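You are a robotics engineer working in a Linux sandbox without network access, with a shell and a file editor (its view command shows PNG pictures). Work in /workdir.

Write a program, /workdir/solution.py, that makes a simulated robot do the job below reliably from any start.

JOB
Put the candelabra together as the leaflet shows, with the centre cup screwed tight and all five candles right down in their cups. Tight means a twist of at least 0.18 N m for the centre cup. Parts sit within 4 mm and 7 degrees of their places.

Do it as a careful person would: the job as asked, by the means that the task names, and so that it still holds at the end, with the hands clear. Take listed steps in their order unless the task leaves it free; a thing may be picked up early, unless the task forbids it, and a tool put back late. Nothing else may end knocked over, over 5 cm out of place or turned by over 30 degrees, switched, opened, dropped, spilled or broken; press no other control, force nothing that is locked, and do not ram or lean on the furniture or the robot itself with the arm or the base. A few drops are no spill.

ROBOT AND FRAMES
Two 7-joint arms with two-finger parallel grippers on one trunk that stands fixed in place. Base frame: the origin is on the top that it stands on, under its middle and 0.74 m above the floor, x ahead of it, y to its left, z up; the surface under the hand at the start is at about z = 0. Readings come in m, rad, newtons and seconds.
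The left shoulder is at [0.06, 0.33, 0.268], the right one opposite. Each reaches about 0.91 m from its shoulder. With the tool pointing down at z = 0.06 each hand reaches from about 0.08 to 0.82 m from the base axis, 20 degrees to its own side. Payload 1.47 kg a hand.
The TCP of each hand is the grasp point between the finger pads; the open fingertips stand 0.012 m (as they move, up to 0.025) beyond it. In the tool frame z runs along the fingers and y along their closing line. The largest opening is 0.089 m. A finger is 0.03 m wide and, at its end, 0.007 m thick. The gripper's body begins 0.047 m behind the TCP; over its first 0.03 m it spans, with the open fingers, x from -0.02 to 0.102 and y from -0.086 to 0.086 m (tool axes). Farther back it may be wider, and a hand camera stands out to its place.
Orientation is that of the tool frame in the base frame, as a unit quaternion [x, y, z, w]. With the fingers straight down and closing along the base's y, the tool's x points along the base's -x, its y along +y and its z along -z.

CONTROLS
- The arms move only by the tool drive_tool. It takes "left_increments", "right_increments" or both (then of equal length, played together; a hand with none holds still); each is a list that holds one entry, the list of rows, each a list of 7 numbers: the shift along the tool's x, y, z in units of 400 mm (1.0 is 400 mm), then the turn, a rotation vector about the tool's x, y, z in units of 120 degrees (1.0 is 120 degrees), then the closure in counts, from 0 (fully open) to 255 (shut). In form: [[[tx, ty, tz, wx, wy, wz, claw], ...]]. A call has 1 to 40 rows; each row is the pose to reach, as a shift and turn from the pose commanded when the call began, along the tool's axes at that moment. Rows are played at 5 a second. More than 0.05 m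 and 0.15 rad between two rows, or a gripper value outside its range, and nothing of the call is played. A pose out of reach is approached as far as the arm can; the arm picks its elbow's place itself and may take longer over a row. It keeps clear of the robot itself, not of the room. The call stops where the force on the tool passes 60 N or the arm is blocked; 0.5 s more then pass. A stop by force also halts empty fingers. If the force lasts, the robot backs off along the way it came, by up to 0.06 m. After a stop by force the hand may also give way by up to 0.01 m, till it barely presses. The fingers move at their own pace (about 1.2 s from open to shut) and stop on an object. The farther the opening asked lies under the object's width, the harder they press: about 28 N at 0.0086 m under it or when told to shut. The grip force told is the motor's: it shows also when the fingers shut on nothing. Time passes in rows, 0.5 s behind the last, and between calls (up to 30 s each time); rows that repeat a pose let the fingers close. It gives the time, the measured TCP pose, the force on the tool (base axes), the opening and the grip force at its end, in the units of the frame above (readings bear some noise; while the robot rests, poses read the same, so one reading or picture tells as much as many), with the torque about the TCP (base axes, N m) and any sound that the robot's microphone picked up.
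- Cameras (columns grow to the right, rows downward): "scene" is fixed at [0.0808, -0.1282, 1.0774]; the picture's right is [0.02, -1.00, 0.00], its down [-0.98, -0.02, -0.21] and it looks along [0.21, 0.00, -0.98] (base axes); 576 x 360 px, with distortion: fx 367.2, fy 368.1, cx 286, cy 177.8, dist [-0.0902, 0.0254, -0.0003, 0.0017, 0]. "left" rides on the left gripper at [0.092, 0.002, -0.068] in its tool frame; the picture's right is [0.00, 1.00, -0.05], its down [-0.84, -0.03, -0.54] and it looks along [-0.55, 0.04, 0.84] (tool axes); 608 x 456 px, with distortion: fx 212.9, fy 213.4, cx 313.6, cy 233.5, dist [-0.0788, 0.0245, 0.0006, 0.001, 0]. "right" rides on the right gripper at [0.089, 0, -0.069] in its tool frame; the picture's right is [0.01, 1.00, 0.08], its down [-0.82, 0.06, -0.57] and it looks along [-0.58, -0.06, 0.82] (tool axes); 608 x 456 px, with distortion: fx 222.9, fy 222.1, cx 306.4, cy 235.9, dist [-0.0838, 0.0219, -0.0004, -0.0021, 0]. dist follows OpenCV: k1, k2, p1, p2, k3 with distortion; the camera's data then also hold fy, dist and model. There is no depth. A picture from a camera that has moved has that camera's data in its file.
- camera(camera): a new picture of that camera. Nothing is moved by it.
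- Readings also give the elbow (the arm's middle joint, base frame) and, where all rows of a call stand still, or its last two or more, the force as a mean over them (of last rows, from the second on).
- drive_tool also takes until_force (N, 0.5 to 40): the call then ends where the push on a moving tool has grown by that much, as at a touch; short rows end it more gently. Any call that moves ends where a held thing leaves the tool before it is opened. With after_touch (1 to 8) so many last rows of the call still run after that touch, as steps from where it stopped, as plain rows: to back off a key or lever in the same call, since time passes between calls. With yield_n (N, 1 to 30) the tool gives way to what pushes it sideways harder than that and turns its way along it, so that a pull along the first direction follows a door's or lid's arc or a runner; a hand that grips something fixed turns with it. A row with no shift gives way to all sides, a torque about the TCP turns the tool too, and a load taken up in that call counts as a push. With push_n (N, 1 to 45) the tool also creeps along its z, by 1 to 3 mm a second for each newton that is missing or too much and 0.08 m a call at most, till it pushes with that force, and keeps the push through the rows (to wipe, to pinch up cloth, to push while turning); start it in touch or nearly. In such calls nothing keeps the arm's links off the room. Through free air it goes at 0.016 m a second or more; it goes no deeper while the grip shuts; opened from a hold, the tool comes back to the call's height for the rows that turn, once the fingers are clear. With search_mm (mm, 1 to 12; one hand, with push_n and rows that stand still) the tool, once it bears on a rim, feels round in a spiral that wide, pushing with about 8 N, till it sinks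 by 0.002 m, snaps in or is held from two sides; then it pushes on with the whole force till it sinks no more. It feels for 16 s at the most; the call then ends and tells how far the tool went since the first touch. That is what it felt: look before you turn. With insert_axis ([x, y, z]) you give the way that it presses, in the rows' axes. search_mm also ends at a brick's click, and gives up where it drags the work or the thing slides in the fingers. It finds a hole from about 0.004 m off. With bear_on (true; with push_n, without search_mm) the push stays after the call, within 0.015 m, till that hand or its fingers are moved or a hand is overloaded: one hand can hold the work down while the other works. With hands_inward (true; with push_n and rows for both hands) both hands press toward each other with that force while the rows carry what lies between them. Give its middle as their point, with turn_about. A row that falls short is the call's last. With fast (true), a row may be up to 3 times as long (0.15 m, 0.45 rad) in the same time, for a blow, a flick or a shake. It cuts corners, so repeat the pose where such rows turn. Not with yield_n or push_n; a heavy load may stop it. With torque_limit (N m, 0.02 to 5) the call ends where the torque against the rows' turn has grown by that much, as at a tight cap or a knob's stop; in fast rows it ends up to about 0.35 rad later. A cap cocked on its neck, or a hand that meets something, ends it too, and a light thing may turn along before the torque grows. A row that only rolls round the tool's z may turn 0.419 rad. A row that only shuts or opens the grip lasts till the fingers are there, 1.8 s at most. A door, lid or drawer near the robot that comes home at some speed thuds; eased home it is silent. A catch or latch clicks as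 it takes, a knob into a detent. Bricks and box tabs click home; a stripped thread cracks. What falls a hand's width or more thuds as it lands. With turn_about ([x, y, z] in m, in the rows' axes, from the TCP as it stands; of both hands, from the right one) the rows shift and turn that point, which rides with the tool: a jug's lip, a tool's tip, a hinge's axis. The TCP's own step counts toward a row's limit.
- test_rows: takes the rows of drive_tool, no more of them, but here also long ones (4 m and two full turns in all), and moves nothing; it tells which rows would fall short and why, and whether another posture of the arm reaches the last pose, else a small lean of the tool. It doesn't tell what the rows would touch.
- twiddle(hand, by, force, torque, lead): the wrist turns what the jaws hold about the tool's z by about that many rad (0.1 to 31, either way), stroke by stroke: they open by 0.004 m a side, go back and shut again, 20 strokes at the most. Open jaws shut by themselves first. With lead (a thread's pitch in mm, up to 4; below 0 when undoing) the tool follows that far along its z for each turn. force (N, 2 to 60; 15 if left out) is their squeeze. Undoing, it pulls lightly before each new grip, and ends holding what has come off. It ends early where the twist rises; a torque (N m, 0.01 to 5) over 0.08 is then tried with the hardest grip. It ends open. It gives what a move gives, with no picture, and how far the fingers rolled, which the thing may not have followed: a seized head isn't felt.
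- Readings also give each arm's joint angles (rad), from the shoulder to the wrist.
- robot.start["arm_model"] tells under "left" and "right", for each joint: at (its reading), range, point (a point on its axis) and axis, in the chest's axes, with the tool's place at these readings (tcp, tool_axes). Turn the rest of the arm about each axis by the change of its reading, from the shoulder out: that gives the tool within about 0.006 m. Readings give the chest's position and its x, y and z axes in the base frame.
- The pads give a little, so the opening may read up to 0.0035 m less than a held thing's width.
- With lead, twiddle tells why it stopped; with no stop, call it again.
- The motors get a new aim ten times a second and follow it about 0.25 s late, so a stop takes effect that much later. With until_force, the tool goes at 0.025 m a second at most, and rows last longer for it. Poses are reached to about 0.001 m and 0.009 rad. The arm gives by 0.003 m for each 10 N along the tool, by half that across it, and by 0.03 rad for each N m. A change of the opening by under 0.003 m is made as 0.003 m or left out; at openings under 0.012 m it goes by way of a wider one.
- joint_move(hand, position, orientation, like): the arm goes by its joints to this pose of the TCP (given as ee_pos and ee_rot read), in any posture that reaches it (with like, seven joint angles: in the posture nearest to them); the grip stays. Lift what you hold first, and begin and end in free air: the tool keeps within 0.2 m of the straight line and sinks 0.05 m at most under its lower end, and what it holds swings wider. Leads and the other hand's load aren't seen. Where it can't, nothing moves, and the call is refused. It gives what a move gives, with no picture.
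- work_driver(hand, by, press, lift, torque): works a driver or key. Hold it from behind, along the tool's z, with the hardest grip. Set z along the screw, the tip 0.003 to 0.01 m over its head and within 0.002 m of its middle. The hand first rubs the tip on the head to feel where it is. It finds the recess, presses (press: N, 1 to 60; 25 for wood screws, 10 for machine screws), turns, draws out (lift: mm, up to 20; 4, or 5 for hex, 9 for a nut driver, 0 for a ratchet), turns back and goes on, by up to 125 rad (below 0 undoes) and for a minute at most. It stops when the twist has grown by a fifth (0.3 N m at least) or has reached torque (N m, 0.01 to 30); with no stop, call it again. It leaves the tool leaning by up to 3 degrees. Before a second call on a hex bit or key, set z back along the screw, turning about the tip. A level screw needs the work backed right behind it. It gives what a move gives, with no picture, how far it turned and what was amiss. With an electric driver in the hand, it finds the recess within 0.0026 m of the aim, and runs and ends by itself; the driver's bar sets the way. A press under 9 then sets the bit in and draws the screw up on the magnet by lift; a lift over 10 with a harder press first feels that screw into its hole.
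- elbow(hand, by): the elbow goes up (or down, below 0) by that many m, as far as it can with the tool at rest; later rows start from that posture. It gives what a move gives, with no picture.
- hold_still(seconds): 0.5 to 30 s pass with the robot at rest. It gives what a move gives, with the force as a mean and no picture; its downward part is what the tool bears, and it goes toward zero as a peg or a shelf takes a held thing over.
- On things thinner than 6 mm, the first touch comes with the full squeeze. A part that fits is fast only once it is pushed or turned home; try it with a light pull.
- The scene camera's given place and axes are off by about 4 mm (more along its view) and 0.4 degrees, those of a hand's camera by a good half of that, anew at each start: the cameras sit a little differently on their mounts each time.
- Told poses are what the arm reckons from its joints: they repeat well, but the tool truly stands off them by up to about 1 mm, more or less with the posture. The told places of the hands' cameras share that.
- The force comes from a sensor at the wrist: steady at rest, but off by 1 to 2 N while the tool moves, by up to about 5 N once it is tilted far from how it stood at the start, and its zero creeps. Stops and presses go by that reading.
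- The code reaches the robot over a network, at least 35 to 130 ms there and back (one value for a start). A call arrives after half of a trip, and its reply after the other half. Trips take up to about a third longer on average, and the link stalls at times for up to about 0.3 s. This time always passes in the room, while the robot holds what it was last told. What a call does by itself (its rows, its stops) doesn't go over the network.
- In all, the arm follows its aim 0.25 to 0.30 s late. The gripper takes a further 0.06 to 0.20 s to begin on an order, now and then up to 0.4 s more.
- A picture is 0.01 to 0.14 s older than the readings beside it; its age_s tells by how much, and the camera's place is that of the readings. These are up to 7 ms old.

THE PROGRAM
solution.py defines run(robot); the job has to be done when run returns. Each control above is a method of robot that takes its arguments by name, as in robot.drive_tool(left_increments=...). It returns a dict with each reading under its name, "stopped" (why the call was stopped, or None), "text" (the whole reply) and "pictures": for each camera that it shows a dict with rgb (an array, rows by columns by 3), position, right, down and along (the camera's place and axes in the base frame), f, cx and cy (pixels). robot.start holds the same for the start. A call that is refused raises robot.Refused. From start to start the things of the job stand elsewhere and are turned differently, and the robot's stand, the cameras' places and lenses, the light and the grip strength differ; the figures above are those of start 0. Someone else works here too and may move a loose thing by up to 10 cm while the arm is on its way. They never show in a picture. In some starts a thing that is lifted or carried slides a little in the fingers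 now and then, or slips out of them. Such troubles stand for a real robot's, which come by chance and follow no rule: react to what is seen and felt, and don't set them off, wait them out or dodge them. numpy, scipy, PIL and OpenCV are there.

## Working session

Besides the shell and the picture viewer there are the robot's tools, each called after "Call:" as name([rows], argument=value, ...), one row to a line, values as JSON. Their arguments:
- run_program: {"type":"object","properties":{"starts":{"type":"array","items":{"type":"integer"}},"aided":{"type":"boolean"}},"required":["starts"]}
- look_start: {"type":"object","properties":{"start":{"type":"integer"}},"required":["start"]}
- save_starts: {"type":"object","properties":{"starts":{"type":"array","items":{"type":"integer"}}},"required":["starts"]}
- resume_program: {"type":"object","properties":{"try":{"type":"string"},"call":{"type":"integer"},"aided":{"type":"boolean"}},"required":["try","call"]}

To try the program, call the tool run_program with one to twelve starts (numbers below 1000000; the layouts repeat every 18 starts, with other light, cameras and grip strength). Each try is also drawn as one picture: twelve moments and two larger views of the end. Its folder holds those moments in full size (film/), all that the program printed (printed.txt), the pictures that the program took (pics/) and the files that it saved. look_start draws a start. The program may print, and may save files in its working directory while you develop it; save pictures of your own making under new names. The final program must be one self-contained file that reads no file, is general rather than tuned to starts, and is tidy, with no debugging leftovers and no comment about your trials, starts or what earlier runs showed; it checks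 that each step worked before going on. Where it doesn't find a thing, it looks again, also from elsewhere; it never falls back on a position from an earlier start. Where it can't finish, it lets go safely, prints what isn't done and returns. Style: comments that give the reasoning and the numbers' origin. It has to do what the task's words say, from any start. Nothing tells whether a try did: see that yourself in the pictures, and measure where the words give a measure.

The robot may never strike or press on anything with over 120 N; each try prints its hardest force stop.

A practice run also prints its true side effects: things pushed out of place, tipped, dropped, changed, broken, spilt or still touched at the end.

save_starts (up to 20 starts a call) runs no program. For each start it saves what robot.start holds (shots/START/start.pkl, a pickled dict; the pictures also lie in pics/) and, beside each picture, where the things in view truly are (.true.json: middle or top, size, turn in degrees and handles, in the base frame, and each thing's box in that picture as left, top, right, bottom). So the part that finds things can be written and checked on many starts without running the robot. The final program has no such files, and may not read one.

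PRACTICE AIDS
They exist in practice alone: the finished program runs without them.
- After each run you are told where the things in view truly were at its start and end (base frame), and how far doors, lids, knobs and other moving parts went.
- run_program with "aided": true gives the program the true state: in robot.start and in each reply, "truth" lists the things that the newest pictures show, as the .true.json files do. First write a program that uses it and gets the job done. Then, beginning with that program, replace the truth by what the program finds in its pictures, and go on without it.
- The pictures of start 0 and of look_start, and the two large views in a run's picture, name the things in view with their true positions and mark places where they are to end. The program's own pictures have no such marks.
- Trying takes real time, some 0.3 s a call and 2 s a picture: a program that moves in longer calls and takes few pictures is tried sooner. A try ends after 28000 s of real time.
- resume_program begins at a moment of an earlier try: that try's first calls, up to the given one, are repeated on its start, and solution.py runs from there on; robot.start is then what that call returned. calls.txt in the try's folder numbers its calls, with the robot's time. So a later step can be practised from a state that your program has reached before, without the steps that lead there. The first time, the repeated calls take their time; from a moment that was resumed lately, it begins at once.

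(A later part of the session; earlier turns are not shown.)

```bash
cd /workdir && sed -n 440,640p runs/051_start1020/printed.txt | cut -c1-200
```

```text
    [353] travel<look_at<<genexpr> l [562.7 483.8 112.8] e [ 0.2 -0.2 -0.2] yaw 180.0 lean 0.2 F [ 0.4  0.4 -0.5] M [-0.09  0.04 -0.01] op 88.8 q [-0.3  0.3 -0.   2.   0.   0.8 -0.3] t 873.1  
    [354] travel<look_at<<genexpr> l [558.4 490.4 112.3] e [-0.5 -0.3 -0.7] yaw 60.0 lean 0.3 F [ 0.3  0.3 -0.4] M [-0.07  0.03 -0.01] op 88.8 q [-0.3  0.3  0.   2.  -0.   0.8 -2.4] t 876.2  
  [355] look 87 left
* identify drip pan 0.89 err [ 0.2 -0.3  0.5] tilt 0.0/0 (2.2s)
* find drip pan err [ 0.2 -0.3  0.5] tilt 0.0/0 (3.0s)
* ==== advance drip pan after call 355 [snap 15]
* plan #7 drip pan left slant -0 cost 0.11 from [ 0.56  0.48 -0.  ]/0 to [0.43 0.07 0.15]/0 fit (2.1s)
    [356] open_to<take<pick l [558.4 490.6 113.8] e [-0.5 -0.1  0.8] yaw 60.1 lean 0.3 F [ 0.4  0.2 -0.5] M [-0.04  0.03 -0.02] op 75.5 q [-0.3  0.3  0.   2.  -0.   0.8 -2.4] t 881.2  
    [357] travel<take<pick l [559.3 482.1  81.2] e [0.1 0.4 0.1] yaw 90.0 lean 0.0 F [ 0.4  0.4 -0.4] M [-0.08  0.04 -0.01] op 75.5 q [-0.3  0.4  0.   2.  -0.   0.8 -1.9] t 882.7  
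  [358] look 88 left
* track drip pan 0.81 err [0.2 0.3 0.5] tilt 0.0/0 (0.1s)
    [359] feel<take<pick l [558.8 482.4  20.7] e [-0.4  0.1 -0.4] yaw 89.8 lean 0.0 F [ 0.4  0.4 -0.3] M [-0.08  0.04 -0.01] op 75.5 q [-0.3  0.5  0.   2.  -0.   0.6 -1.9] t 886.7  
    [360] open_to<take<pick l [558.9 482.4  20.9] e [-0.3  0.1 -0.2] yaw 89.8 lean 0.0 F [ 0.4  0.4 -0.1] M [-0.08  0.04 -0.01] op 54.8 q [-0.3  0.5  0.   2.  -0.   0.6 -1.9] t 888.9  
    [362] move<pick<advance l [559.1 482.3  81.5] e [-0.1  0.   0.4] yaw 89.8 lean 0.0 F [ 0.4  0.3 -0.8] M [-0.07  0.03 -0.01] op 54.8 q [-0.3  0.4  0.   2.  -0.   0.8 -1.9] t 891.1  
    [363] travel<park<make_room r [ 380.3 -330.3  339.9] e [ 0.2 -0.4 -0.1] yaw 180.0 lean 0.3 F [ 0.4 -0.5 -0.6] M [0.09 0.06 0.  ] op 88.8 q [ 0.  -0.5 -0.   2.2  0.   1.5 -0. ] t 893.0  
    [364] travel<sight_seat<insert l [452.2  87.  241.1] e [-0.5  0.  -0. ] yaw 131.5 lean 0.1 F [ 0.5  0.3 -0.8] M [-0.08  0.05 -0.01] op 54.4 q [ 0.4 -0.   0.2  2.   0.   1.1 -0.3] t 895.7  
  [365] look 89 left
    [366] travel<sight_seat<insert l [408.3  47.2 240.8] e [ 0.4  0.2 -0.3] yaw 131.6 lean 0.2 F [ 0.5  0.4 -0.6] M [-0.08  0.06 -0.01] op 54.4 q [ 0.7 -0.1  0.   2.1 -0.   1.1 -0.2] t 897.0  
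  [367] look 90 left
* sight_held drip pan agree 0.70 moved [-1.4  0.5  0. ] [-0.1 -0.7  0. ] err [-1.9  1.9 -0.6] tilt 0.6/0 (0.1s)
* track foot 0.62 err [-0.8 -0.4  1. ] yaw 0.2 tilt 0.0/0 (0.3s)
    [368] travel<insert<advance l [431.2  66.4 214.9] e [ 0.1 -0.2 -0.6] yaw 131.5 lean 0.7 F [ 0.3  0.3 -0.6] M [-0.08  0.01 -0.02] op 54.4 q [ 0.6 -0.  -0.   2.1 -0.   1.  -0.2] t 899.1  
    [369] feel<lower<insert l [430.9  67.2 194.1] e [0. 0. 0.] yaw 131.5 lean 0.7 F [ 0.   0.9 -0.4] M [-0.07  0.06  0.  ] op 54.4 q [ 0.6 -0.  -0.   2.2 -0.   1.  -0.2] t 903.1 STOP stopped in row 17
    [370] press<lower<insert l [430.7  67.2 178.6] e [0. 0. 0.] yaw 131.5 lean 0.7 F [-0.1  0.4 -0.7] M [-0.05  0.03  0.  ] op 54.4 q [ 0.6 -0.  -0.   2.2 -0.   0.9 -0.2] t 906.8  
    [371] press<lower<insert l [431.1  67.  171.5] e [0. 0. 0.] yaw 131.6 lean 0.6 F [-3.5  3.4  7.3] M [-0.05  0.19  0.04] op 54.4 q [ 0.6  0.  -0.   2.2  0.   0.9 -0.2] t 910.4  
* lower drip pan True calls 3 off(tool) [-0.3 -0.3 -0.2] (0.0s)
    [372] open_to<let_go<advance l [431.1  67.  171.5] e [0. 0. 0.] yaw 131.6 lean 0.7 F [ 0.4  0.3 -0.2] M [-0.07  0.04  0.  ] op 74.4 q [ 0.6  0.  -0.   2.2  0.   0.9 -0.2] t 912.7  
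    [373] move<let_go<advance l [430.5  67.4 238.3] e [-0.1 -0.1 -3.2] yaw 131.5 lean 0.7 F [ 0.5  0.3 -0.3] M [-0.07  0.04 -0.01] op 74.4 q [ 0.6 -0.1 -0.   2.1  0.   1.1 -0.2] t 914.3  
  [374] look 91 left
* track foot 0.60 err [-1.   0.2  1. ] yaw -0.8 tilt 0.0/0 (0.2s)
* gauge drip pan rise 0.8 agree 0.73 err [-1.3  0.2  0.3] tilt 0.0/0 (0.5s)
* ==== advance candle after call 374 [snap 16]
* plan #8 candle right slant -0 cost 0.21 from [0.28 0.01 0.  ]/0 to [0.29 0.11 0.11]/0 fit (3.4s)
    [375] open_to<take<pick r [ 380.3 -330.3  339.8] e [ 0.2 -0.4 -0.2] yaw -179.9 lean 0.2 F [ 0.5 -0.4 -0.7] M [0.07 0.08 0.  ] op 40.7 q [ 0.  -0.5 -0.   2.2  0.   1.5 -0. ] t 920.2  
    [376] travel<park<make_room l [360.4 439.6 339.8] e [-0.4  0.1 -0.2] yaw -160.0 lean 0.3 F [ 0.5  0.2 -0.3] M [-0.06  0.04 -0.01] op 74.4 q [-0.3 -0.5 -0.   2.2 -0.   1.5  0. ] t 922.6  
    [377] travel<take<pick r [ 390.9 -145.4  245.4] e [-0.8  0.7 -0.5] yaw 135.1 lean 0.2 F [ 0.7 -0.5 -0.5] M [0.09 0.11 0.  ] op 40.7 q [ 0.5 -0.3  0.   2.3  0.   1.1  1.3] t 925.0  
    [378] travel<take<pick r [274.4  15.4 144.2] e [-0.6  0.4 -0.1] yaw 90.2 lean 0.2 F [ 0.8 -1.   0. ] M [ 0.16  0.12 -0.01] op 40.7 q [ 0.9 -0.1  0.1  2.4  0.   0.8  2.6] t 927.3  
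  [379] look 92 right
* track candle 0.72 err [0.1 1.1 0.5] tilt 0.0/0 (0.1s)
    [380] feel<take<pick r [275.8  17.   84.1] e [-0.3 -0.1 -0.2] yaw 90.2 lean 0.2 F [ 0.4 -0.5 -0.3] M [0.08 0.06 0.  ] op 40.7 q [ 0.9  0.   0.1  2.5 -0.   0.6  2.6] t 931.3  
    [381] open_to<take<pick r [275.7  16.9  84. ] e [-0.4 -0.2 -0.3] yaw 90.2 lean 0.1 F [ 0.3 -0.4 -0.3] M [0.06 0.08 0.  ] op 20.7 q [ 0.9  0.   0.1  2.5 -0.   0.6  2.6] t 932.9  
  TROUBLE the candle slipped out of the right hand [snap 17]
* ==== recover candle after call 383 [snap 18]
    [384] open_to<free_hands<recover r [276.   17.2 144.6] e [-0.1  0.1  0.3] yaw 90.2 lean 0.2 F [ 0.3 -0.5 -0.3] M [ 0.08  0.05 -0.01] op 20.0 q [ 0.9 -0.1  0.1  2.4  0.   0.8  2.6] t 936.4  
    [385] feel<free_hands<recover r [275.9  17.5 205.2] e [-0.2  0.4  0.9] yaw 90.2 lean 0.2 F [ 0.5 -0.6 -0.5] M [ 0.1   0.06 -0.01] op 20.0 q [ 0.9 -0.2  0.1  2.3  0.   1.   2.6] t 940.2  
    [386] travel<look_at<<genexpr> r [376.9 107.4 287.4] e [ 0.2  0.5 -0.1] yaw 135.3 lean 1.0 F [ 0.6 -0.4 -0.7] M [ 0.08  0.09 -0.01] op 20.0 q [0.9 0.2 0.1 1.6 0.  1.3 1.7] t 942.3  
    [387] travel<look_at<<genexpr> r [461.2 145.5 328.6] e [ 0.2 -0.1 -0.3] yaw 179.8 lean 0.2 F [ 0.6 -0.7 -0.8] M [0.11 0.1  0.  ] op 20.0 q [ 0.8  0.6  0.1  0.9 -0.   1.6  0.9] t 944.0  
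    [388] open_to<look_at<<genexpr> r [461.5 145.5 328.9] e [ 0.5 -0.1 -0. ] yaw 179.9 lean 0.3 F [ 0.7 -0.8 -0.6] M [ 0.13  0.1  -0.01] op 88.4 q [ 0.8  0.6  0.1  0.9 -0.   1.6  0.9] t 946.1  
  [389] look 93 right
    [390] travel<park<make_room r [ 495.7 -125.3  381.2] e [-0.7 -0.5  0.6] yaw -133.8 lean 1.1 F [ 0.7 -0.5 -0.4] M [ 0.08  0.09 -0.01] op 88.4 q [ 0.4  0.   0.   1.6 -0.   1.5 -0.4] t 948.8  
    [391] travel<park<make_room r [ 379.7 -330.7  339.3] e [-0.4 -0.8 -0.7] yaw -88.2 lean 0.4 F [ 0.8 -0.7 -0.6] M [ 0.11  0.12 -0.01] op 88.4 q [ 0.  -0.5 -0.   2.2 -0.   1.5 -1.6] t 951.0  
    [392] travel<look_at<<genexpr> l [346.7 149.9 324.5] e [ 0.1 -0.4  0. ] yaw -0.0 lean 0.3 F [ 0.3  0.5 -0.5] M [-0.09  0.03  0.  ] op 74.4 q [ 0.6 -0.5 -0.   2.2 -0.   1.4 -2.6] t 954.8  
    [393] open_to<look_at<<genexpr> l [346.8 149.9 324.5] e [ 0.2 -0.4  0. ] yaw -0.0 lean 0.3 F [ 0.4  0.5 -0.5] M [-0.08  0.03  0.  ] op 88.8 q [ 0.6 -0.5 -0.   2.2 -0.   1.4 -2.6] t 956.2  
  [394] look 94 left
* track foot 0.64 err [-0.8  0.6  1. ] yaw -0.8 tilt 0.0/0 (0.4s)
    [395] travel<look_at<<genexpr> l [360.   84.6 320. ] e [0.1 0.1 0.1] yaw 90.2 lean 0.3 F [ 0.2  0.4 -0.5] M [-0.08  0.01 -0.01] op 88.8 q [ 0.7 -0.3  0.   2.1  0.   1.4 -0.9] t 960.4  
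    [396] travel<look_at<<genexpr> l [361.4  13.3 306.9] e [0.4 0.  0. ] yaw 179.9 lean 0.3 F [ 0.3  0.4 -0.5] M [-0.08  0.03  0.  ] op 88.8 q [ 0.8 -0.1  0.1  2.   0.   1.3  0.8] t 963.1  
  [397] look 95 left
    [398] travel<look_at<<genexpr> l [280.2 102.7 306.8] e [ 0.1  0.5 -0.1] yaw -90.0 lean 0.3 F [ 0.4  0.4 -0.5] M [-0.08  0.04 -0.01] op 88.8 q [ 0.7 -0.6  0.   2.3  0.   1.4  2.3] t 966.1  
  [399] look 96 left
    [400] travel<look_at<<genexpr> l [239.9  58.3 307.2] e [-0.3 -0.2 -0. ] yaw 135.0 lean 0.2 F [ 0.5  0.4 -0.7] M [-0.09  0.05 -0.01] op 88.8 q [ 0.9 -0.5  0.   2.3  0.   1.4  0.2] t 970.0  
    [401] travel<look_at<<genexpr> l [190.9  20.9 307. ] e [-0.2 -0.4  0.1] yaw 0.0 lean 0.4 F [ 0.3  0.5 -0.5] M [-0.09  0.03  0.  ] op 88.8 q [ 1.2 -0.5  0.   2.3  0.   1.4 -2. ] t 973.2  
  [402] look 97 left
    [403] travel<park<make_room r [ 360.6 -439.8  339.2] e [-0.2 -0.5 -0.8] yaw -108.3 lean 0.3 F [ 0.5 -1.1 -0.4] M [ 0.16  0.08 -0.01] op 88.4 q [-0.4 -0.5  0.   2.2  0.   1.5 -1.6] t 975.0  
    [404] travel<look_at<<genexpr> l [272.2 -68.  306.3] e [ 0.2 -0.4 -0.6] yaw 90.3 lean 0.1 F [ 0.2  0.5 -0.7] M [-0.09  0.02 -0.01] op 88.8 q [ 1.1 -0.1  0.   1.9  0.   1.3 -0.5] t 977.6  
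  [405] look 98 left
* candidates candle [0.57, 0.41, 0.33, 0.28, 0.21, 0.22, 0.18, 0.15] (5.1s)
    [406] travel<park<make_room l [420.3 192.6 330.1] e [ 0.1  0.3 -0.2] yaw 145.2 lean 0.2 F [ 0.3  0.3 -0.5] M [-0.06  0.03 -0.01] op 88.8 q [ 0.4 -0.3  0.   2.1  0.   1.4 -0.2] t 986.2  
    [407] travel<park<make_room l [361.3 439.  339.9] e [ 0.5 -0.5 -0.1] yaw -159.9 lean 0.2 F [ 0.3  0.3 -0.7] M [-0.06  0.03 -0.02] op 88.8 q [-0.3 -0.5 -0.   2.2 -0.   1.5  0. ] t 988.6  
    [408] travel<look_at<<genexpr> r [ 407.1 -208.9  287.6] e [ 0.6  0.3 -0.2] yaw -144.0 lean 0.3 F [ 0.3 -0.7 -0.5] M [ 0.13  0.04 -0.01] op 88.4 q [ 0.3 -0.4  0.   2.2  0.   1.3 -0.3] t 991.1  
    [409] travel<look_at<<genexpr> r [270.5  14.6 229.9] e [-0.1  0.2 -0.1] yaw -179.9 lean 0.3 F [ 0.8 -0.6 -0.5] M [ 0.11  0.11 -0.01] op 88.4 q [ 1.  -0.2  0.   2.3  0.   1.1  1. ] t 993.5  
    [410] travel<look_at<<genexpr> r [270.7  14.4 162.6] e [0.1 0.  0.1] yaw -179.9 lean 0.2 F [ 0.4 -0.4 -0.7] M [ 0.07  0.07 -0.01] op 88.4 q [ 1.  -0.1  0.1  2.4  0.   0.9  1. ] t 994.6  
  [411] look 99 right
    [412] travel<look_at<<genexpr> r [277.2  11.6 162.4] e [-0.5  0.1 -0.1] yaw -59.8 lean 0.2 F [ 0.6 -0.6 -1. ] M [ 0.11  0.09 -0.01] op 88.4 q [ 1.  -0.1 -0.   2.4 -0.   0.9 -1.1] t 998.5  
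  [413] look 100 right
    [414] travel<look_at<<genexpr> r [278.3  17.8 162.3] e [-0.2  0.1 -0.2] yaw 30.3 lean 0.1 F [ 0.8 -0.9 -0.4] M [ 0.15  0.13 -0.02] op 88.4 q [ 1.1 -0.1 -0.1  2.4 -0.   0.9 -2.6] t 1001.8  
  [415] look 101 right
* identify candle 0.66 err [-0.2 -0.   1.2] tilt 0.0/0 (8.9s)
* find candle err [-0.2 -0.   1.2] tilt 0.0/0 (14.3s)
* ==== advance candle after call 415 [snap 19]
* plan #8 candle right slant -0 cost 0.23 from [0.28 0.01 0.  ]/0 to [0.29 0.11 0.11]/0 fit (3.5s)
    [416] open_to<take<pick r [278.3  17.7 162.3] e [-0.2 -0.  -0.2] yaw 30.0 lean 0.1 F [ 0.9 -0.8 -0.4] M [ 0.14  0.14 -0.02] op 41.4 q [ 1.1 -0.1 -0.1  2.4 -0.   0.9 -2.6] t 1013.9  
    [417] travel<take<pick r [276.1  14.8 144.9] e [ 0.3 -0.2 -0.1] yaw -133.5 lean 0.1 F [ 0.7 -0.6 -0.8] M [ 0.1   0.11 -0.01] op 41.4 q [ 0.9 -0.1  0.1  2.4  0.   0.8  0.2] t 1018.0  
  [418] look 102 right
* track candle 0.72 err [-0.1  0.   1.2] tilt 0.0/0 (0.1s)
    [419] feel<take<pick r [276.1  15.   85. ] e [ 0.2 -0.  -0. ] yaw -133.3 lean 0.1 F [ 0.6 -0.6 -0.4] M [ 0.1   0.1  -0.01] op 41.4 q [ 0.9  0.   0.1  2.5 -0.   0.6  0.2] t 1022.0  
    [420] open_to<take<pick r [276.2  15.2  85.2] e [0.3 0.2 0.2] yaw -133.3 lean 0.1 F [ 0.4 -0.4 -0.4] M [ 0.08  0.11 -0.01] op 20.7 q [ 0.9  0.   0.1  2.5 -0.   0.6  0.2] t 1023.6  
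    [422] move<pick<advance r [276.3  15.2 144.9] e [ 0.4  0.2 -0.1] yaw -133.3 lean 0.1 F [ 0.8 -0.2 -1.2] M [ 0.05  0.13 -0.01] op 20.7 q [ 0.9 -0.1  0.1  2.4  0.   0.8  0.2] t 1026.1  
    [423] travel<sight_seat<insert r [276.5  15.3 170.3] e [0.2 0.1 0.3] yaw -133.3 lean 0.1 F [ 0.3 -0.4 -1.6] M [ 0.07  0.06 -0.01] op 20.7 q [ 0.9 -0.1  0.1  2.4  0.   0.9  0.2] t 1027.2  
    [424] travel<sight_seat<insert r [280.9  80.9 262.5] e [-0.2  0.2  0.2] yaw -25.5 lean 0.1 F [ 0.6 -0.8 -1.5] M [ 0.13  0.1  -0.01] op 20.7 q [ 1.  -0.   0.1  2.   0.   1.2 -1.6] t 1030.0  
  [425] look 103 right
    [426] travel<sight_seat<insert r [306.9 134.9 262. ] e [ 0.1 -0.1 -0.3] yaw -25.5 lean 0.1 F [ 0.5 -0.8 -1.4] M [0.13 0.08 0.  ] op 20.7 q [ 1.   0.2  0.1  1.7 -0.   1.2 -1.6] t 1031.3  
  [427] look 104 right
* sight_held candle agree 0.74 moved [-0.6  0.2 -0. ] [-0.1 -0.4 -0. ] err [ 0.8 -0.3  2. ] tilt 0.4/0 (0.1s)
* track foot 0.56 err [-0.8  0.9  1. ] yaw -0.7 tilt 0.0/0 (0.4s)
    [428] travel<insert<advance r [293.4 107.8 237.3] e [-0.1 -0.2 -0.3] yaw -24.8 lean 0.4 F [ 0.7 -0.6 -1. ] M [ 0.1   0.11 -0.01] op 20.7 q [ 1.   0.1  0.1  1.9 -0.   1.2 -1.6] t 1033.7  
    [429] feel<lower<insert r [294.2 108.1 214.7] e [0. 0. 0.] yaw -24.8 lean 0.3 F [ 0.6 -0.8  0.3] M [ 0.04  0.06 -0.01] op 20.7 q [ 0.9  0.1  0.1  2.  -0.   1.1 -1.6] t 1037.8 STOP stopped in row 1
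    [430] press<lower<insert r [293.6 108.1 197.9] e [0. 0. 0.] yaw -24.6 lean 0.1 F [ 0.  -4.   8.4] M [-0.16  0.06  0.08] op 20.7 q [ 0.9  0.1  0.2  2.  -0.   1.  -1.6] t 1043.3  
    [431] press<lower<insert r [293.6 108.6 197.9] e [0.  0.5 0. ] yaw -24.5 lean 0.1 F [-0.1 -3.   7.8] M [-0.04  0.12  0.05] op 20.7 q [ 0.9  0.1  0.2  2.  -0.   1.  -1.6] t 1048.7  
    [432] press<lower<insert r [293.6 108.3 197.9] e [ 0.  -0.3  0. ] yaw -24.7 lean 0.2 F [ 0.8 -0.4  0.1] M [ 0.12  0.   -0.01] op 20.7 q [ 0.9  0.1  0.2  2.  -0.   1.  -1.6] t 1050.9  
* lower candle True calls 4 off(tool) [ 0.   0.4 -0.3] (0.0s)
    [433] open_to<let_go<advance r [293.3 108.  197.3] e [-0.3 -0.3 -0.6] yaw -25.2 lean 0.2 F [ 0.6 -0.7 -0.6] M [0.12 0.09 0.  ] op 40.7 q [ 0.9  0.1  0.2  2.  -0.   1.  -1.6] t 1052.6  
    [434] move<let_go<advance r [293.4 108.4 267.4] e [-0.4 -0.  -0.5] yaw -25.2 lean 0.2 F [ 0.6 -0.6 -0.9] M [0.1 0.1 0. ] op 40.7 q [ 0.9  0.1  0.2  1.8 -0.   1.2 -1.6] t 1054.2  
  [435] look 105 right
* track foot 0.58 err [-0.6  1.1  1. ] yaw -0.7 tilt 0.0/0 (0.2s)
* gauge candle rise -0.1 agree 0.64 err [0.3 0.3 1.5] tilt 0.5/0 (0.5s)
* ==== advance candle after call 435 [snap 20]
* plan #9 candle left slant -0 cost 0.12 from [ 0.29 -0.05  0.  ]/0 to [0.51 0.19 0.11]/0 fit (3.0s)
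    [436] open_to<take<pick l [360.8 439.8 339.7] e [-0.   0.3 -0.3] yaw -159.9 lean 0.2 F [ 0.3  0.  -0.7] M [-0.01  0.02 -0.01] op 40.7 q [-0.3 -0.5 -0.   2.2 -0.   1.5  0. ] t 1060.5  
    [437] travel<park<make_room r [ 443.1 -182.1  316.7] e [0.1 1.2 0.6] yaw -66.9 lean 2.1 F [ 0.6 -0.7 -0.5] M [ 0.11  0.09 -0.01] op 40.7 q [ 0.3 -0.2  0.1  2.  -0.   1.3 -1.6] t 1063.0  
    [438] travel<park<make_room r [ 360.5 -438.7  339.8] e [-0.3  0.6 -0.2] yaw -108.2 lean 0.0 F [ 0.8 -0.8 -1. ] M [0.13 0.13 0.  ] op 40.7 q [-0.4 -0.5  0.   2.2  0.   1.5 -1.6] t 1064.7  
    [439] travel<take<pick l [432.2 201.2 262.5] e [ 0.2 -0.2  0. ] yaw 111.2 lean 0.3 F [ 0.3  0.  -0.7] M [-0.02  0.03 -0.01] op 40.7 q [ 0.3 -0.3  0.   2.2  0.   1.2 -0.9] t 1066.7  
    [440] travel<take<pick l [294.3 -47.5 169.9] e [-0.2 -0.8 -0.1] yaw 22.6 lean 0.2 F [ 0.3  0.1 -0.7] M [-0.03  0.03  0.  ] op 40.7 q [ 0.9 -0.   0.1  2.2  0.   0.9 -1.7] t 1068.7  
    [441] travel<take<pick l [294.1 -46.1 144.1] e [-0.4  0.6 -0.2] yaw 22.7 lean 0.2 F [ 0.3  0.  -0.8] M [-0.02  0.02  0.  ] op 40.7 q [ 0.9  0.   0.1  2.3 -0.   0.8 -1.7] t 1069.5  
  [442] look 106 left
* track candle 0.75 err [0.7 0.1 0.5] tilt 0.0/0 (0.1s)
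    [443] feel<take<pick l [295.7 -47.3  83.7] e [ 0.   0.6 -0.6] yaw 22.8 lean 0.3 F [ 0.1  0.  -0.5] M [-0.02  0.    0.01] op 40.7 q [ 0.9  0.1  0.1  2.3 -0.   0.7 -1.7] t 1073.6  
    [444] open_to<take<pick l [295.9 -47.7  84.4] e [0.2 0.2 0.1] yaw 22.5 lean 0.3 F [ 0.1  0.  -0.5] M [-0.01 -0.01  0.  ] op 20.7 q [ 0.9  0.1  0.1  2.3 -0.   0.7 -1.7] t 1075.3  
    [446] move<pick<advance l [295.7 -48.2 144.8] e [ 0.  -0.3  0.5] yaw 22.5 lean 0.3 F [ 0.3  0.  -1.5] M [-0.03  0.01  0.  ] op 20.7 q [ 0.9  0.   0.1  2.3 -0.   0.8 -1.7] t 1077.6  
    [447] travel<sight_seat<insert l [295.7 -48.2 290. ] e [-0. -0. -0.] yaw 22.4 lean 0.2 F [ 0.  -0.1 -1.7] M [-0.01 -0.01  0.  ] op 20.7 q [ 0.9 -0.1  0.1  2.   0.   1.3 -1.7] t 1079.1  
    [448] travel<sight_seat<insert l [512.4 215.9 290.1] e [0.1 0.3 0.1] yaw 177.0 lean 0.3 F [ 0.2 -0.1 -1.4] M [0.   0.01 0.  ] op 20.7 q [ 0.4 -0.  -0.2  1.9 -0.   1.3  0.2] t 1082.1  
    [449] travel<sight_seat<insert l [512.4 215.6 262.8] e [0.1 0.  0.5] yaw 176.9 lean 0.3 F [ 0.2  0.1 -1.4] M [-0.03  0.01 -0.01] op 20.7 q [ 0.4 -0.  -0.2  2.  -0.   1.2  0.2] t 1083.1  
  [450] look 107 left
    [451] travel<sight_seat<insert l [508.9 155.5 261.9] e [-0.3 -0.1 -0.4] yaw 176.9 lean 0.3 F [ 0.2 -0.1 -1.4] M [-0.01  0.02  0.  ] op 20.7 q [ 0.5  0.  -0.1  1.9  0.   1.2  0.3] t 1084.3  
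  [452] look 108 left
* sight_held candle agree 0.70 moved [-2.6  0.  -0. ] [0.1 0.5 0. ] err [-3.2  0.4  0. ] tilt 0.8/0 (0.1s)
* track foot 0.66 err [-1.4  0.2  1. ] yaw -1.0 tilt 0.0/0 (0.3s)
    [453] travel<insert<advance l [513.2 184.4 237.4] e [0.1 0.2 0.3] yaw 176.7 lean 0.6 F [ 0.1  0.1 -1.4] M [-0.02 -0.01  0.  ] op 20.7 q [ 0.4  0.  -0.1  2.   0.   1.1  0.3] t 1086.5  
    [454] feel<lower<insert l [512.5 184.1 214.2] e [0. 0. 0.] yaw 176.8 lean 0.7 F [-0.8  0.  -0.9] M [0.01 0.05 0.  ] op 20.7 q [ 0.4  0.  -0.1  2.   0.   1.1  0.2] t 1090.6 STOP stopped in row 18 (
    [455] press<lower<insert l [514.  183.8 197.2] e [0. 0. 0.] yaw 176.9 lean 0.6 F [-3.7  0.9  6. ] M [0.02 0.2  0.05] op 20.7 q [ 0.4  0.1 -0.1  2.1  0.   1.   0.2] t 1096.0  
    [456] press<lower<insert l [514.1 183.4 197. ] e [ 0.1 -0.4 -0.2] yaw 176.7 lean 0.3 F [-3.4 -0.2  7.6] M [-0.02  0.15  0.06] op 20.7 q [ 0.4  0.1 -0.1  2.1  0.   1.   0.2] t 1101.4  
    [457] press<lower<insert l [513.8 183.6 197.1] e [-0.3  0.2  0.1] yaw 176.6 lean 0.2 F [ 1.5 -2.4  1. ] M [-0.13 -0.07  0.01] op 20.7 q [ 0.4  0.1 -0.1  2.1  0.   1.   0.2] t 1103.7  
* lower candle True calls 4 off(tool) [0.8 0.5 0. ] (0.0s)
    [458] open_to<let_go<advance l [512.8 183.7 196. ] e [-1.   0.1 -1.1] yaw 176.6 lean 0.5 F [ 0.2 -0.1 -0.7] M [ 0.    0.01 -0.01] op 40.7 q [ 0.4  0.1 -0.1  2.1  0.   1.   0.2] t 1105.1  
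    [459] move<let_go<advance l [513.8 184.1 265.7] e [-0.   0.2 -1.4] yaw 176.4 lean 0.5 F [ 0.1 -0.2 -0.8] M [ 0.02  0.   -0.01] op 40.7 q [ 0.4  0.  -0.1  1.9  0.   1.2  0.3] t 1106.8  
  [460] look 109 left
* track foot 0.66 err [-1.   0.2  1. ] yaw 0.2 tilt 0.0/0 (0.2s)
* gauge candle rise -3.8 agree 0.47 err [-2.2 -0.4  0.5] tilt 0.8/3 (0.4s)
* ==== advance candle after call 460 [snap 21]
* plan #10 candle left slant -0 cost 0.33 from [ 0.23 -0.03  0.  ]/0 to [0.37 0.23 0.15]/0 fit (3.5s)
    [461] open_to<take<pick l [513.8 184.  265.6] e [-0.   0.1 -1.5] yaw 176.4 lean 0.5 F [ 0.1 -0.1 -0.8] M [ 0.    0.01 -0.01] op 40.7 q [ 0.4  0.  -0.1  1.9  0.   1.2  0.3] t 1111.8  
    [462] travel<take<pick l [229.5 -25.6 169.8] e [-0.7 -0.1 -0.2] yaw -112.7 lean 0.2 F [ 0.3 -0.2 -0.8] M [0.02 0.03 0.  ] op 40.7 q [ 1.  -0.2  0.1  2.4  0.   0.9  2.3] t 1115.0  
    [463] travel<take<pick l [230.2 -25.7 143.5] e [-0.  -0.2 -0.8] yaw -112.7 lean 0.3 F [ 0.2 -0.3 -0.8] M [ 0.02  0.01 -0.01] op 40.7 q [ 1.  -0.1  0.1  2.4  0.   0.8  2.3] t 1116.0  
  [464] look 110 left
* track candle 0.77 err [0.4 0.3 0.5] tilt 0.0/0 (0.1s)
    [465] feel<take<pick l [232.3 -24.8  84.3] e [-0.1 -0.1 -0. ] yaw -112.7 lean 0.2 F [ 0.3 -0.2 -0.9] M [ 0.01  0.03 -0.01] op 40.7 q [ 1.   0.   0.1  2.5 -0.   0.6  2.3] t 1119.9  
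    [466] open_to<take<pick l [232.2 -24.7  84. ] e [-0.2  0.  -0.3] yaw -112.6 lean 0.3 F [ 0.3 -0.2 -0.9] M [ 0.03  0.04 -0.01] op 20.7 q [ 1.   0.   0.1  2.5 -0.   0.6  2.3] t 1121.8  
    [468] move<pick<advance l [232.5 -24.4 144.3] e [ 0.1  0.3 -0. ] yaw -112.7 lean 0.2 F [ 0.2 -0.3 -1.6] M [ 0.03  0.01 -0.01] op 20.7 q [ 1.  -0.1  0.1  2.4  0.   0.8  2.3] t 1123.9  
    [469] travel<sight_seat<insert l [232.8 -24.5 350.7] e [ 0.3 -0.1  0.7] yaw -112.8 lean 0.1 F [ 0.2 -0.3 -1.3] M [0.03 0.   0.  ] op 20.7 q [ 1.  -0.3  0.1  2.   0.   1.4  2.3] t 1125.7  
    [470] travel<sight_seat<insert l [347.5 241.5 349.9] e [-0.3  0.5 -0.1] yaw -116.1 lean 0.2 F [ 0.4 -0.3 -1.4] M [0.02 0.04 0.  ] op 20.7 q [ 0.3 -0.6  0.   2.2  0.   1.5  1.4] t 1127.7  
    [471] travel<sight_seat<insert l [347.8 241.  300.5] e [-0.  -0.   0.2] yaw -116.1 lean 0.1 F [ 0.2 -0.2 -1.3] M [0.03 0.02 0.01] op 20.7 q [ 0.3 -0.6  0.   2.4  0.   1.4  1.4] t 1128.6  
  [472] look 111 left
    [473] travel<sight_seat<insert l [401.8 214.3 300.6] e [ 0.2 -0.2  0.3] yaw -116.1 lean 0.1 F [ 0.5 -0.2 -1.7] M [0.01 0.05 0.  ] op 20.7 q [ 0.3 -0.4  0.   2.2  0.   1.3  1.4] t 1129.9  
  [474] look 112 left
* sight_held candle agree 0.56 moved [-2.4 -0.1 12.2] [ 0.2 -8.1 -0. ] err [ -1.5  -1.8 -11.1] tilt 8.3/0 (0.1s)
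* track foot 0.61 err [-0.5  0.8  1. ] yaw 0.1 tilt 0.0/0 (0.5s)
    [475] travel<insert<advance l [373.2 224.9 285.8] e [ 0.   0.3 -0.6] yaw -116.6 lean 8.4 F [ 0.4  0.1 -1.8] M [-0.01  0.02  0.02] op 20.7 q [ 0.4 -0.5 -0.   2.4 -0.2  1.3  1.6] t 1132.3  
    [476] feel<lower<insert l [373.6 224.8 254. ] e [0. 0. 0.] yaw -116.5 lean 8.3 F [ 0.3  0.  -0.9] M [-0.02  0.03  0.01] op 20.7 q [ 0.4 -0.5  0.   2.4 -0.2  1.2  1.6] t 1137.9 STOP stopped in row 
    [477] press<lower<insert l [373.5 224.4 253.8] e [ 0.3 -0.2 -0.2] yaw -116.3 lean 8.5 F [-2.5  1.   6.5] M [0.07 0.17 0.03] op 20.7 q [ 0.4 -0.5  0.1  2.4 -0.1  1.2  1.6] t 1143.3  
    [478] press<lower<insert l [373.5 224.6 253.7] e [ 0.   0.2 -0.1] yaw -116.4 lean 8.7 F [-1.9  1.3  7.3] M [0.23 0.08 0.04] op 20.7 q [ 0.3 -0.5  0.1  2.4 -0.1  1.2  1.5] t 1148.8  
    [479] press<lower<insert l [373.5 224.4 253.6] e [ 0.  -0.2 -0.1] yaw -116.3 lean 8.7 F [-2.4  1.9  8.8] M [0.27 0.07 0.06] op 20.7 q [ 0.3 -0.5  0.1  2.5 -0.1  1.2  1.5] t 1154.3  
    [480] press<lower<insert l [373.7 224.3 253.5] e [ 0.2 -0.1 -0.1] yaw -116.4 lean 8.7 F [-3.1  1.9  9.7] M [0.28 0.17 0.07] op 20.7 q [ 0.2 -0.5  0.2  2.4 -0.1  1.2  1.5] t 1159.7  
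    [481] press<lower<insert l [373.7 224.1 253.2] e [ 0.  -0.2 -0.3] yaw -116.5 lean 8.6 F [-4.2  2.1 11.5] M [0.28 0.2  0.08] op 20.7 q [ 0.2 -0.5  0.2  2.5 -0.1  1.2  1.5] t 1165.1  
    [482] press<lower<insert l [373.6 224.  253. ] e [-0.1 -0.1 -0.2] yaw -116.3 lean 8.8 F [-4.3  0.9 11.5] M [0.23 0.24 0.06] op 20.7 q [ 0.2 -0.5  0.2  2.5 -0.   1.2  1.5] t 1170.6  
    [483] press<lower<insert l [373.8 223.8 252.7] e [ 0.2 -0.2 -0.3] yaw -116.3 lean 8.6 F [-5.1  1.  14.9] M [0.27 0.24 0.08] op 20.7 q [ 0.1 -0.5  0.2  2.5 -0.   1.2  1.5] t 1176.0  
    [484] press<lower<insert l [374.3 222.8 251.1] e [ 0.5 -1.  -1.6] yaw -116.5 lean 8.7 F [-3.8 -2.1 15. ] M [0.22 0.28 0.1 ] op 20.7 q [ 0.1 -0.5  0.3  2.5 -0.   1.2  1.5] t 1181.4  
    [485] press<lower<insert l [373.9 223.5 251.3] e [-0.4  0.7  0.2] yaw -116.5 lean 8.3 F [ 1.4 -2.5  0.6] M [-0.11 -0.06 -0.01] op 20.7 q [ 0.1 -0.5  0.3  2.5 -0.   1.2  1.5] t 1183.6  
* lower candle False calls 10 off(tool) [ 0.1  1.1 -4.9] (0.1s)
    [486] open_to<let_go<advance l [372.8 224.8 249.9] e [-1.1  1.3 -1.4] yaw -116.6 lean 8.4 F [ 0.5 -0.1 -1.2] M [0.02 0.03 0.01] op 40.7 q [ 0.1 -0.5  0.3  2.5 -0.   1.2  1.5] t 1185.0  {'heard': '
    [487] move<let_go<advance l [368.  215.3 319.7] e [-0.8  0.5 -0.9] yaw -116.6 lean 8.4 F [ 0.5  0.  -1.2] M [0.01 0.04 0.01] op 40.7 q [ 0.1 -0.5  0.3  2.3 -0.   1.4  1.5] t 1186.7  
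  TROUBLE the candle does not sit in its place [snap 22]
* ==== recover candle after call 487 [snap 23]
    [488] travel<look_at<<genexpr> l [457.7 142.7 324.3] e [-0.2 -1.  -0.2] yaw -179.9 lean 0.2 F [ 0.5 -0.8 -0.9] M [0.07 0.03 0.01] op 40.7 q [ 0.4 -0.1 -0.   1.9 -0.   1.4  0.4] t 1188.9  
    [489] open_to<look_at<<genexpr> l [457.6 143.5 324.5] e [-0.3 -0.2  0. ] yaw 179.9 lean 0.2 F [ 0.3 -0.2 -0.8] M [0.01 0.02 0.  ] op 88.8 q [ 0.4 -0.1 -0.   1.9  0.   1.4  0.4] t 1190.7  
  [490] look 113 left
    [491] travel<look_at<<genexpr> l [401.  144.8 328.2] e [-0.4 -0.2 -0.4] yaw 89.9 lean 0.2 F [ 0.3 -0.3 -0.8] M [0.02 0.02 0.01] op 88.8 q [ 0.5 -0.3 -0.   2.1 -0.   1.4 -1.1] t 1193.7  
    [492] travel<look_at<<genexpr> l [347.3 151.4 324.6] e [ 0.1 -0.4  0.1] yaw -0.1 lean 0.2 F [ 0.4 -0.4 -0.8] M [ 0.04  0.05 -0.01] op 88.8 q [ 0.6 -0.5 -0.   2.2 -0.   1.4 -2.6] t 1196.2  
  [493] look 114 left
* track foot 0.61 err [-0.3 -0.3  1. ] yaw 6.2 tilt 0.0/0 (0.4s)
    [494] travel<look_at<<genexpr> l [371.4 227.7 363.5] e [-0.5  0.1 -0. ] yaw 180.0 lean 0.3 F [ 0.4 -0.4 -0.8] M [0.05 0.03 0.  ] op 88.8 q [ 0.3 -0.5  0.   2.1  0.   1.5  0.3] t 1201.7  
  [495] look 115 left
    [496] travel<look_at<<genexpr> l [387.3 226.9 363.7] e [-0.2  0.2  0.2] yaw -60.1 lean 0.2 F [ 0.2 -0.2 -0.8] M [0.02 0.01 0.01] op 88.8 q [ 0.3 -0.4 -0.   2.1 -0.   1.5  2.4] t 1205.2  
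  [497] look 116 left
    [498] travel<look_at<<genexpr> l [383.9 233.8 364. ] e [-0.2  0.1  0.3] yaw 180.0 lean 0.2 F [ 0.3 -0.3 -1.1] M [0.03 0.02 0.01] op 88.8 q [ 0.3 -0.5  0.   2.1  0.   1.5  0.3] t 1208.7  
    [499] travel<look_at<<genexpr> l [380.3 241.  363.7] e [-0.2  0.4  0.2] yaw 60.0 lean 0.3 F [ 0.2 -0.2 -1. ] M [0.01 0.   0.  ] op 88.8 q [ 0.3 -0.5 -0.   2.1  0.   1.5 -1.8] t 1211.9  
  [500] look 117 left
* track foot 0.61 err [-0.4 -0.5  1. ] yaw 6.2 tilt 0.0/0 (0.6s)
* gauge candle rise None agree -0.04 err [ 88.9 104.9  43.7] tilt 0.3/0 (1.6s)
    [501] travel<look_at<<genexpr> l [461.6 222.8 307.2] e [ 0.7 -0.1  0.3] yaw 179.9 lean 0.3 F [ 0.2 -0.2 -1. ] M [ 0.02  0.   -0.01] op 88.8 q [ 0.2 -0.2  0.   2.   0.   1.3  0.2] t 1217.0  
  [502] look 118 left
    [503] travel<look_at<<genexpr> l [379.2 311.8 306.2] e [-0.8 -0.1 -0.7] yaw -90.0 lean 0.2 F [ 0.3 -0.3 -1.1] M [ 0.03  0.02 -0.01] op 88.8 q [ 0.1 -0.6 -0.   2.3 -0.   1.4  1.6] t 1219.7  
  [504] look 119 left
    [505] travel<park<make_room l [236.2 477.8 339.9] e [-0.1 -0.1 -0.1] yaw -48.3 lean 0.1 F [ 0.2 -0.3 -1.1] M [ 0.03  0.02 -0.01] op 88.8 q [-0.7 -0.9  0.   2.4  0.   1.6  1.6] t 1221.9  
    [506] travel<look_at<<genexpr> r [ 485.6 -141.8  362.5] e [-0.3 -1.6  0.5] yaw -54.0 lean 0.1 F [ 0.2 -1.2 -0.4] M [0.18 0.03 0.  ] op 40.7 q [ 0.4 -0.   0.1  1.7  0.   1.5 -1.8] t 1224.5  
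    [507] travel<look_at<<genexpr> r [288.5 226.3 311. ] e [ 1.2 -1.2 -0.4] yaw -0.1 lean 0.3 F [ 0.2 -0.9 -0.8] M [0.16 0.04 0.  ] op 40.7 q [ 1.2  0.5  0.   1.2 -0.   1.5 -2. ] t 1226.9  
    [508] open_to<look_at<<genexpr> r [287.6 227.7 311.1] e [ 0.3  0.2 -0.3] yaw -0.1 lean 0.2 F [ 0.3 -0.8 -0.5] M [0.15 0.06 0.  ] op 88.8 q [ 1.2  0.5  0.   1.2 -0.   1.5 -2. ] t 1229.5  
  [509] look 120 right
    [510] travel<look_at<<genexpr> r [334.7 185.4 312.6] e [-0.2 -0.3  0.3] yaw -135.0 lean 0.2 F [ 0.5 -1.  -0.7] M [0.16 0.08 0.01] op 88.8 q [ 1.1  0.4 -0.   1.3  0.   1.5  0.3] t 1233.4  
    [511] travel<look_at<<genexpr> r [374.9 138.7 310.8] e [-0.4  0.4 -0.6] yaw 90.0 lean 0.2 F [ 0.3 -1.  -0.6] M [0.16 0.06 0.  ] op 88.8 q [ 1.   0.3 -0.   1.4  0.   1.4  2.5] t 1236.7  
  [512] look 121 right
* candidates candle [0.34, 0.39, 0.37, 0.23, 0.23, 0.22, 0.06, 0.17] (4.0s)
```

```bash
cd /workdir && cat dev/lib.py && cat dev/t_held.py && cat /tmp/r3.py
```

```text
import sys,glob,pickle,time,os
sys.path.insert(0,'/workdir/dev')
from util import load,sheet,grid
for f in sorted(glob.glob('/workdir/src/p*.py')): exec(compile(open(f).read(),f,'exec'))
np.set_printoptions(suppress=True,precision=2,linewidth=200)
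BY={'long branch':LONG,'short branch':SHORT,'spacer bead':BEAD,'drip pan':PAN,'red candle':CANDLE,'centre cup':CUP,'candelabra foot':FOOT}
def view_of(f,mounts):
    p,d=load(f); c=d['cam']; s=d['state']; m=mounts.setdefault(c,Mount())
    if c=='scene': v=View(p,m)
    else:
        T=shift(s[c+'_ee_pos']); T[:3,:3]=Rotation.from_quat(s[c+'_ee_rot']).as_matrix()
        v=View(p,m,T,s[c+'_opening'])
    v.truth=d['reply'].get('truth'); v.cam=c; return v
def truth_things(tr):
    out=[]
    for t in tr:
        if t['name'] in BY:
            s=BY[t['name']]; out.append(Thing(s,shift([*t['centre'][:2],t['foot_top_z'][0]])@turn(Z,t['yaw']*DEG)))
    return out
def overlay(v,group,others=(),size=600,pad=1.25,dots=True,gain=1.0):
    pts,tg=v.outline(group,others)
    if len(pts)==0: return np.zeros((size,size,3),np.uint8)
    uv=v.project(pts); c=(uv.min(0)+uv.max(0))/2; k=size/(pad*np.ptp(uv,axis=0).max()+4)
    M=np.array([[k,0,size/2-k*c[0]],[0,k,size/2-k*c[1]]])
    im=cv2.warpAffine(v.rgb,M,(size,size),flags=cv2.INTER_CUBIC)
    im=(255*(im/255.)**(0.75)).astype(np.uint8)
    if dots:
        for q in (uv-c)*k+size/2: cv2.circle(im,(int(q[0]*16),int(q[1]*16)),20,(0,255,255),-1,cv2.LINE_AA,4)
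    return im
class FakeRobot:
    def __init__(s,start): s.start=start
    def camera(s,camera): return s.start
def start_of(i): return pickle.load(open(f'/workdir/shots/{i}/start.pkl','rb'))
SH={s.name:s for s in BY.values()}
def run_views(d,shared=True):
    L=pickle.load(open(d+'/log.pkl','rb')); fs=[f for f in sorted(glob.glob(d+'/pics/*.png'),key=lambda f:int(os.path.basename(f).split('_')[0])) if '/000_' not in f and 'scene' not in f]
    fs=fs[-len(L['views']):]
    assert len(fs)==len(L['views']),(len(fs),len(L['views']))
    M={'left':Mount(),'right':Mount()}; V=[]
    for k,(f,e) in enumerate(zip(fs,L['views'])):
        m=M[e['cam']]
        if not shared: m=Mount(); m.error=e['mount']
        v=View(dict(e['pic'],rgb=cv2.imread(f)[:,:,::-1]),m,e['tool'],e['opening']); v.truth=e['truth']; v.cam=e['cam']; v.entry=e; v.index=k; V.append(v)
    return V,M,L
RUNS=[f'/workdir/runs/013_start{i}' for i in range(18,27)]+[f'/workdir/runs/014_start{i}' for i in range(27,36)]
def all_truth(V):
    out=[]
    for v in V:
        for t in v.truth or []:
            if not any(t['name']==o['name'] and norm(np.array(t['centre'])-o['centre'])<0.005 for o in out): out.append(t)
    return out
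def true_level(tr): return [t['foot_top_z'][0] for t in tr if t['name']=='candelabra foot'][0]

import io,zlib
def restore(d,k,robot=None):
    L=pickle.load(open(d+'/log.pkl','rb')); tag,call,blob=L['snaps'][k]
    class U(pickle.Unpickler):
        def persistent_load(self,p): return {'shape':lambda:SH[p[1]],'class':lambda:globals()[p[1]],'none':lambda:None,'robot':lambda:robot}[p[0]]()
    return U(io.BytesIO(zlib.decompress(blob))).load()
def put(arm,pose,q=None):
    q=arm.solve(pose[None])[0][0] if q is None else q
    arm.reading=dict(arm.reading); arm.reading[arm.name+'_ee_pos']=place(pose); arm.reading[arm.name+'_ee_rot']=Rotation.from_matrix(pose[:3,:3]).as_quat(); arm.reading[arm.name+'_joint angles']=q; arm.aim=pose
    if arm.held: arm.held.pose=pose@arm.grip
def map_image(job,k=4):
    H=job.table.heights.reshape(len(job.table.xs),-1)
    ins=(job.table.inset(job.table.cells)>0).reshape(H.shape)
    im=cv2.applyColorMap((H/0.28*255).astype(np.uint8),cv2.COLORMAP_JET); im[~ins]//=3
    im=cv2.resize(im[::-1,::-1],None,fx=k,fy=k,interpolation=0)
    px=lambda p:(int((job.table.ys[-1]-p[1])/0.01*k+k/2),int((job.table.xs[-1]-p[0])/0.01*k+k/2))
    for t in job.things:
        for p in t.cloud: cv2.circle(im,px(p),1,{'red':(0,0,255),'gold':(0,200,255),'silver':(200,200,200)}[t.shape.colour],-1)
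    for a in job.arms:
        for b in a.balls(a.read('joint angles')[None])[0]: cv2.circle(im,px(b),int(b[3]*100*k),(255,255,255),1)
    return im
SL=[0, 12, -12, 22, -22, 32, -32, 41, -41, 52, 62, -62, 90, -90]
def tilt(p): return np.arccos(p[2,2].clip(-1,1))/DEG
def say(r,shape):
    i=(GRASPS[shape]+BY_SOCKET.get(shape,[])).index(r.grasp)
    return '%s hold %d slant %d cost %.2f from %s/%.0f to %s/%.0f %s'%(r.arm.name,i//14,SL[i%14],r.cost,place(r.start),tilt(r.start),place(r.goal) if r.goal is not None else '',tilt(r.goal) if r.goal is not None else 0,r.kind or '')
def snaps(d): return [(k,s[0]) for k,s in enumerate(pickle.load(open(d+'/log.pkl','rb'))['snaps'])]
_restore=restore
def restore(d,k,robot=None):
    job,x=_restore(d,k,robot)
    t=job.table
    if not hasattr(t,'shoulders'):
        t.shoulders=np.array([a.shoulder for a in job.arms]); t.bases=(t.shoulders+spun(.11*X,Z,8)).reshape(-1,3)
        bare = ndimage.binary_opening((t.heights == 0).reshape(len(t.xs), -1), np.ones((4, 4)))
        t.edges=ConvexHull(np.vstack([t.cells[bare.ravel()], t.bases])[:, :2]).equations
    if not hasattr(t,'leaflet'): t.place_leaflet()
    for a in job.arms:
        if not hasattr(a,'tried'): a.tried=[]
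    return job,x

def slant(g): return round(np.arctan2(g.tool[2,0],-g.tool[2,2])/DEG)
def say(r,shape=None):
    return '%s slant %d cost %.2f from %s/%.0f to %s/%.0f %s'%(r.arm.name,slant(r.grasp),r.cost,place(r.start),tilt(r.start),place(r.goal) if r.goal is not None else '',tilt(r.goal) if r.goal is not None else 0,r.kind or '')
exec(open('dev/lib.py').read())
for d in sys.argv[1:]:
    if not os.path.exists(d+'/log.pkl'): continue
    for k,t in snaps(d):
        if 'held up' in t or 'refused' in t:
            try: job,loc=restore(d,k)
            except Exception as e: continue
            arm=loc['self']; o=job.other(arm)
            rival=o.balls(o.read('joint angles')[None])[0]
            balls=[(0, 0, z, 0.05) for z in np.arange(0.05, 0.9, 0.05)]; n0=len(balls)
            balls+=[(*a.shoulder[:2], z, 0.065) for a in job.arms for z in np.arange(0.05, 0.3, 0.05)]; n1=len(balls)
            balls=np.vstack([balls,rival]); nm=lambda i:'pole' if i<n0 else 'col%d'%((i-n0)//5) if i<n1 else 'riv%d'%(i-n1)
            s=''
            for P,q in [(arm.pose,arm.read('joint angles'))]+([(loc['goal'],loc['angles'])] if 'goal' in loc and 'angles' in loc else []):
                g=box_gap(carry(inv(P),balls[:,:3]),hand_boxes(arm.opening))-balls[:,3]
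                L=arm.balls(q[None])[0][4:9]; g2=(norm(L[:,None,:3]-balls[:,:3])-L[:,None,3]-balls[:,3]).min(0)
                s+=' | %s hand %.0f %s arm %.0f %s risk %.2f q3 %.1f'%(place(P),g.min()*1000,nm(g.argmin()),g2.min()*1000,nm(g2.argmin()),job.judge(arm,arm.opening,job.obstacles([arm.held]))(P[None],q[None])[0],q[3])
            print(d[5:],k,arm.name[0],'HELD' if 'held' in t else 'ref',s)
exec(open('dev/lib.py').read())
import json
S=start_of(1011); arm=Arm(FakeRobot(S),'right'); cam=inv(arm.pose)@arm.first_view.told
d='runs/048_start1011'
calls=[int(l.split()[0]) for l in open(d+'/calls.txt') if 'camera' in l]
P=dict(zip(calls,sorted([p for p in glob.glob(d+'/pics/*.png') if not os.path.basename(p).startswith('000')],key=lambda p:int(os.path.basename(p).split('_')[0]))))
m=arm.mount
def V(c,op=0.0208):
    assert 'right' in P[c],P[c]
    p=json.load(open(P[c][:-3]+'json')); p['rgb']=cv2.imread(P[c])[:,:,::-1]
    v=View(p,m); v.tool=v.told@inv(cam); v.opening=op; return v
h=Job.__new__(Job)
cs=[c for c in calls if c<82][-5:]; print(cs)
views=[V(c,WIDEST) for c in cs]
tr=json.load(open('shots/1011/pics/000_scene.true.json')); tr=tr if isinstance(tr,list) else tr['things']
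lvl=true_level(tr); print(lvl)
foot=h.foot=Thing(FOOT,shift([.334,-.261,-.005]))
seek([foot], views, 0.012)
for _ in range(2):
    refine([foot], views, [5 * MM, 5 * MM, 5 * MM, 0, 0, 0],mount=m, reaches=(5, 3, 2, 1.5)); h.sight_post(views)
print('mount',place(m.error)*1000,rotvec(m.error)/DEG,place(foot.pose)*1000)
e0,p0=m.error.copy(),foot.pose.copy()
for dl in (-0.5,0,0.5,1):
  m.error=e0.copy(); foot.pose=rested(FOOT,p0,lvl+dl*MM); refine([foot], views, [2 * MM, 2 * MM, 0, 0, 0, 0], mount=m)
  print('mount',place(m.error)*1000,rotvec(m.error)/DEG,place(foot.pose)*1000)
  for n in (589,591,611,613,635,637):
    v=V(n); sl=round(np.arctan2(v.tool[2,0],-v.tool[2,2])/DEG); g=[g for g in GRASPS[CANDLE] if slant(g)==sl][0]
    arm.held=Thing(CANDLE,None)
    g0=inv(g.tool)
    arm.grip=g0 if n<620 else g668
    ok=h.sight_held(arm,v); t=Thing(CANDLE,v.tool@arm.grip)
    if n==613: g668=arm.grip
    print('  ',n,slant(g),ok,'agree',agreement([Thing(CANDLE,v.tool@g0)],[v]),agreement([t],[v]),'base moved',(place(arm.grip)-place(g0))*1000,rotvec(arm.grip@inv(g0))/DEG)
```

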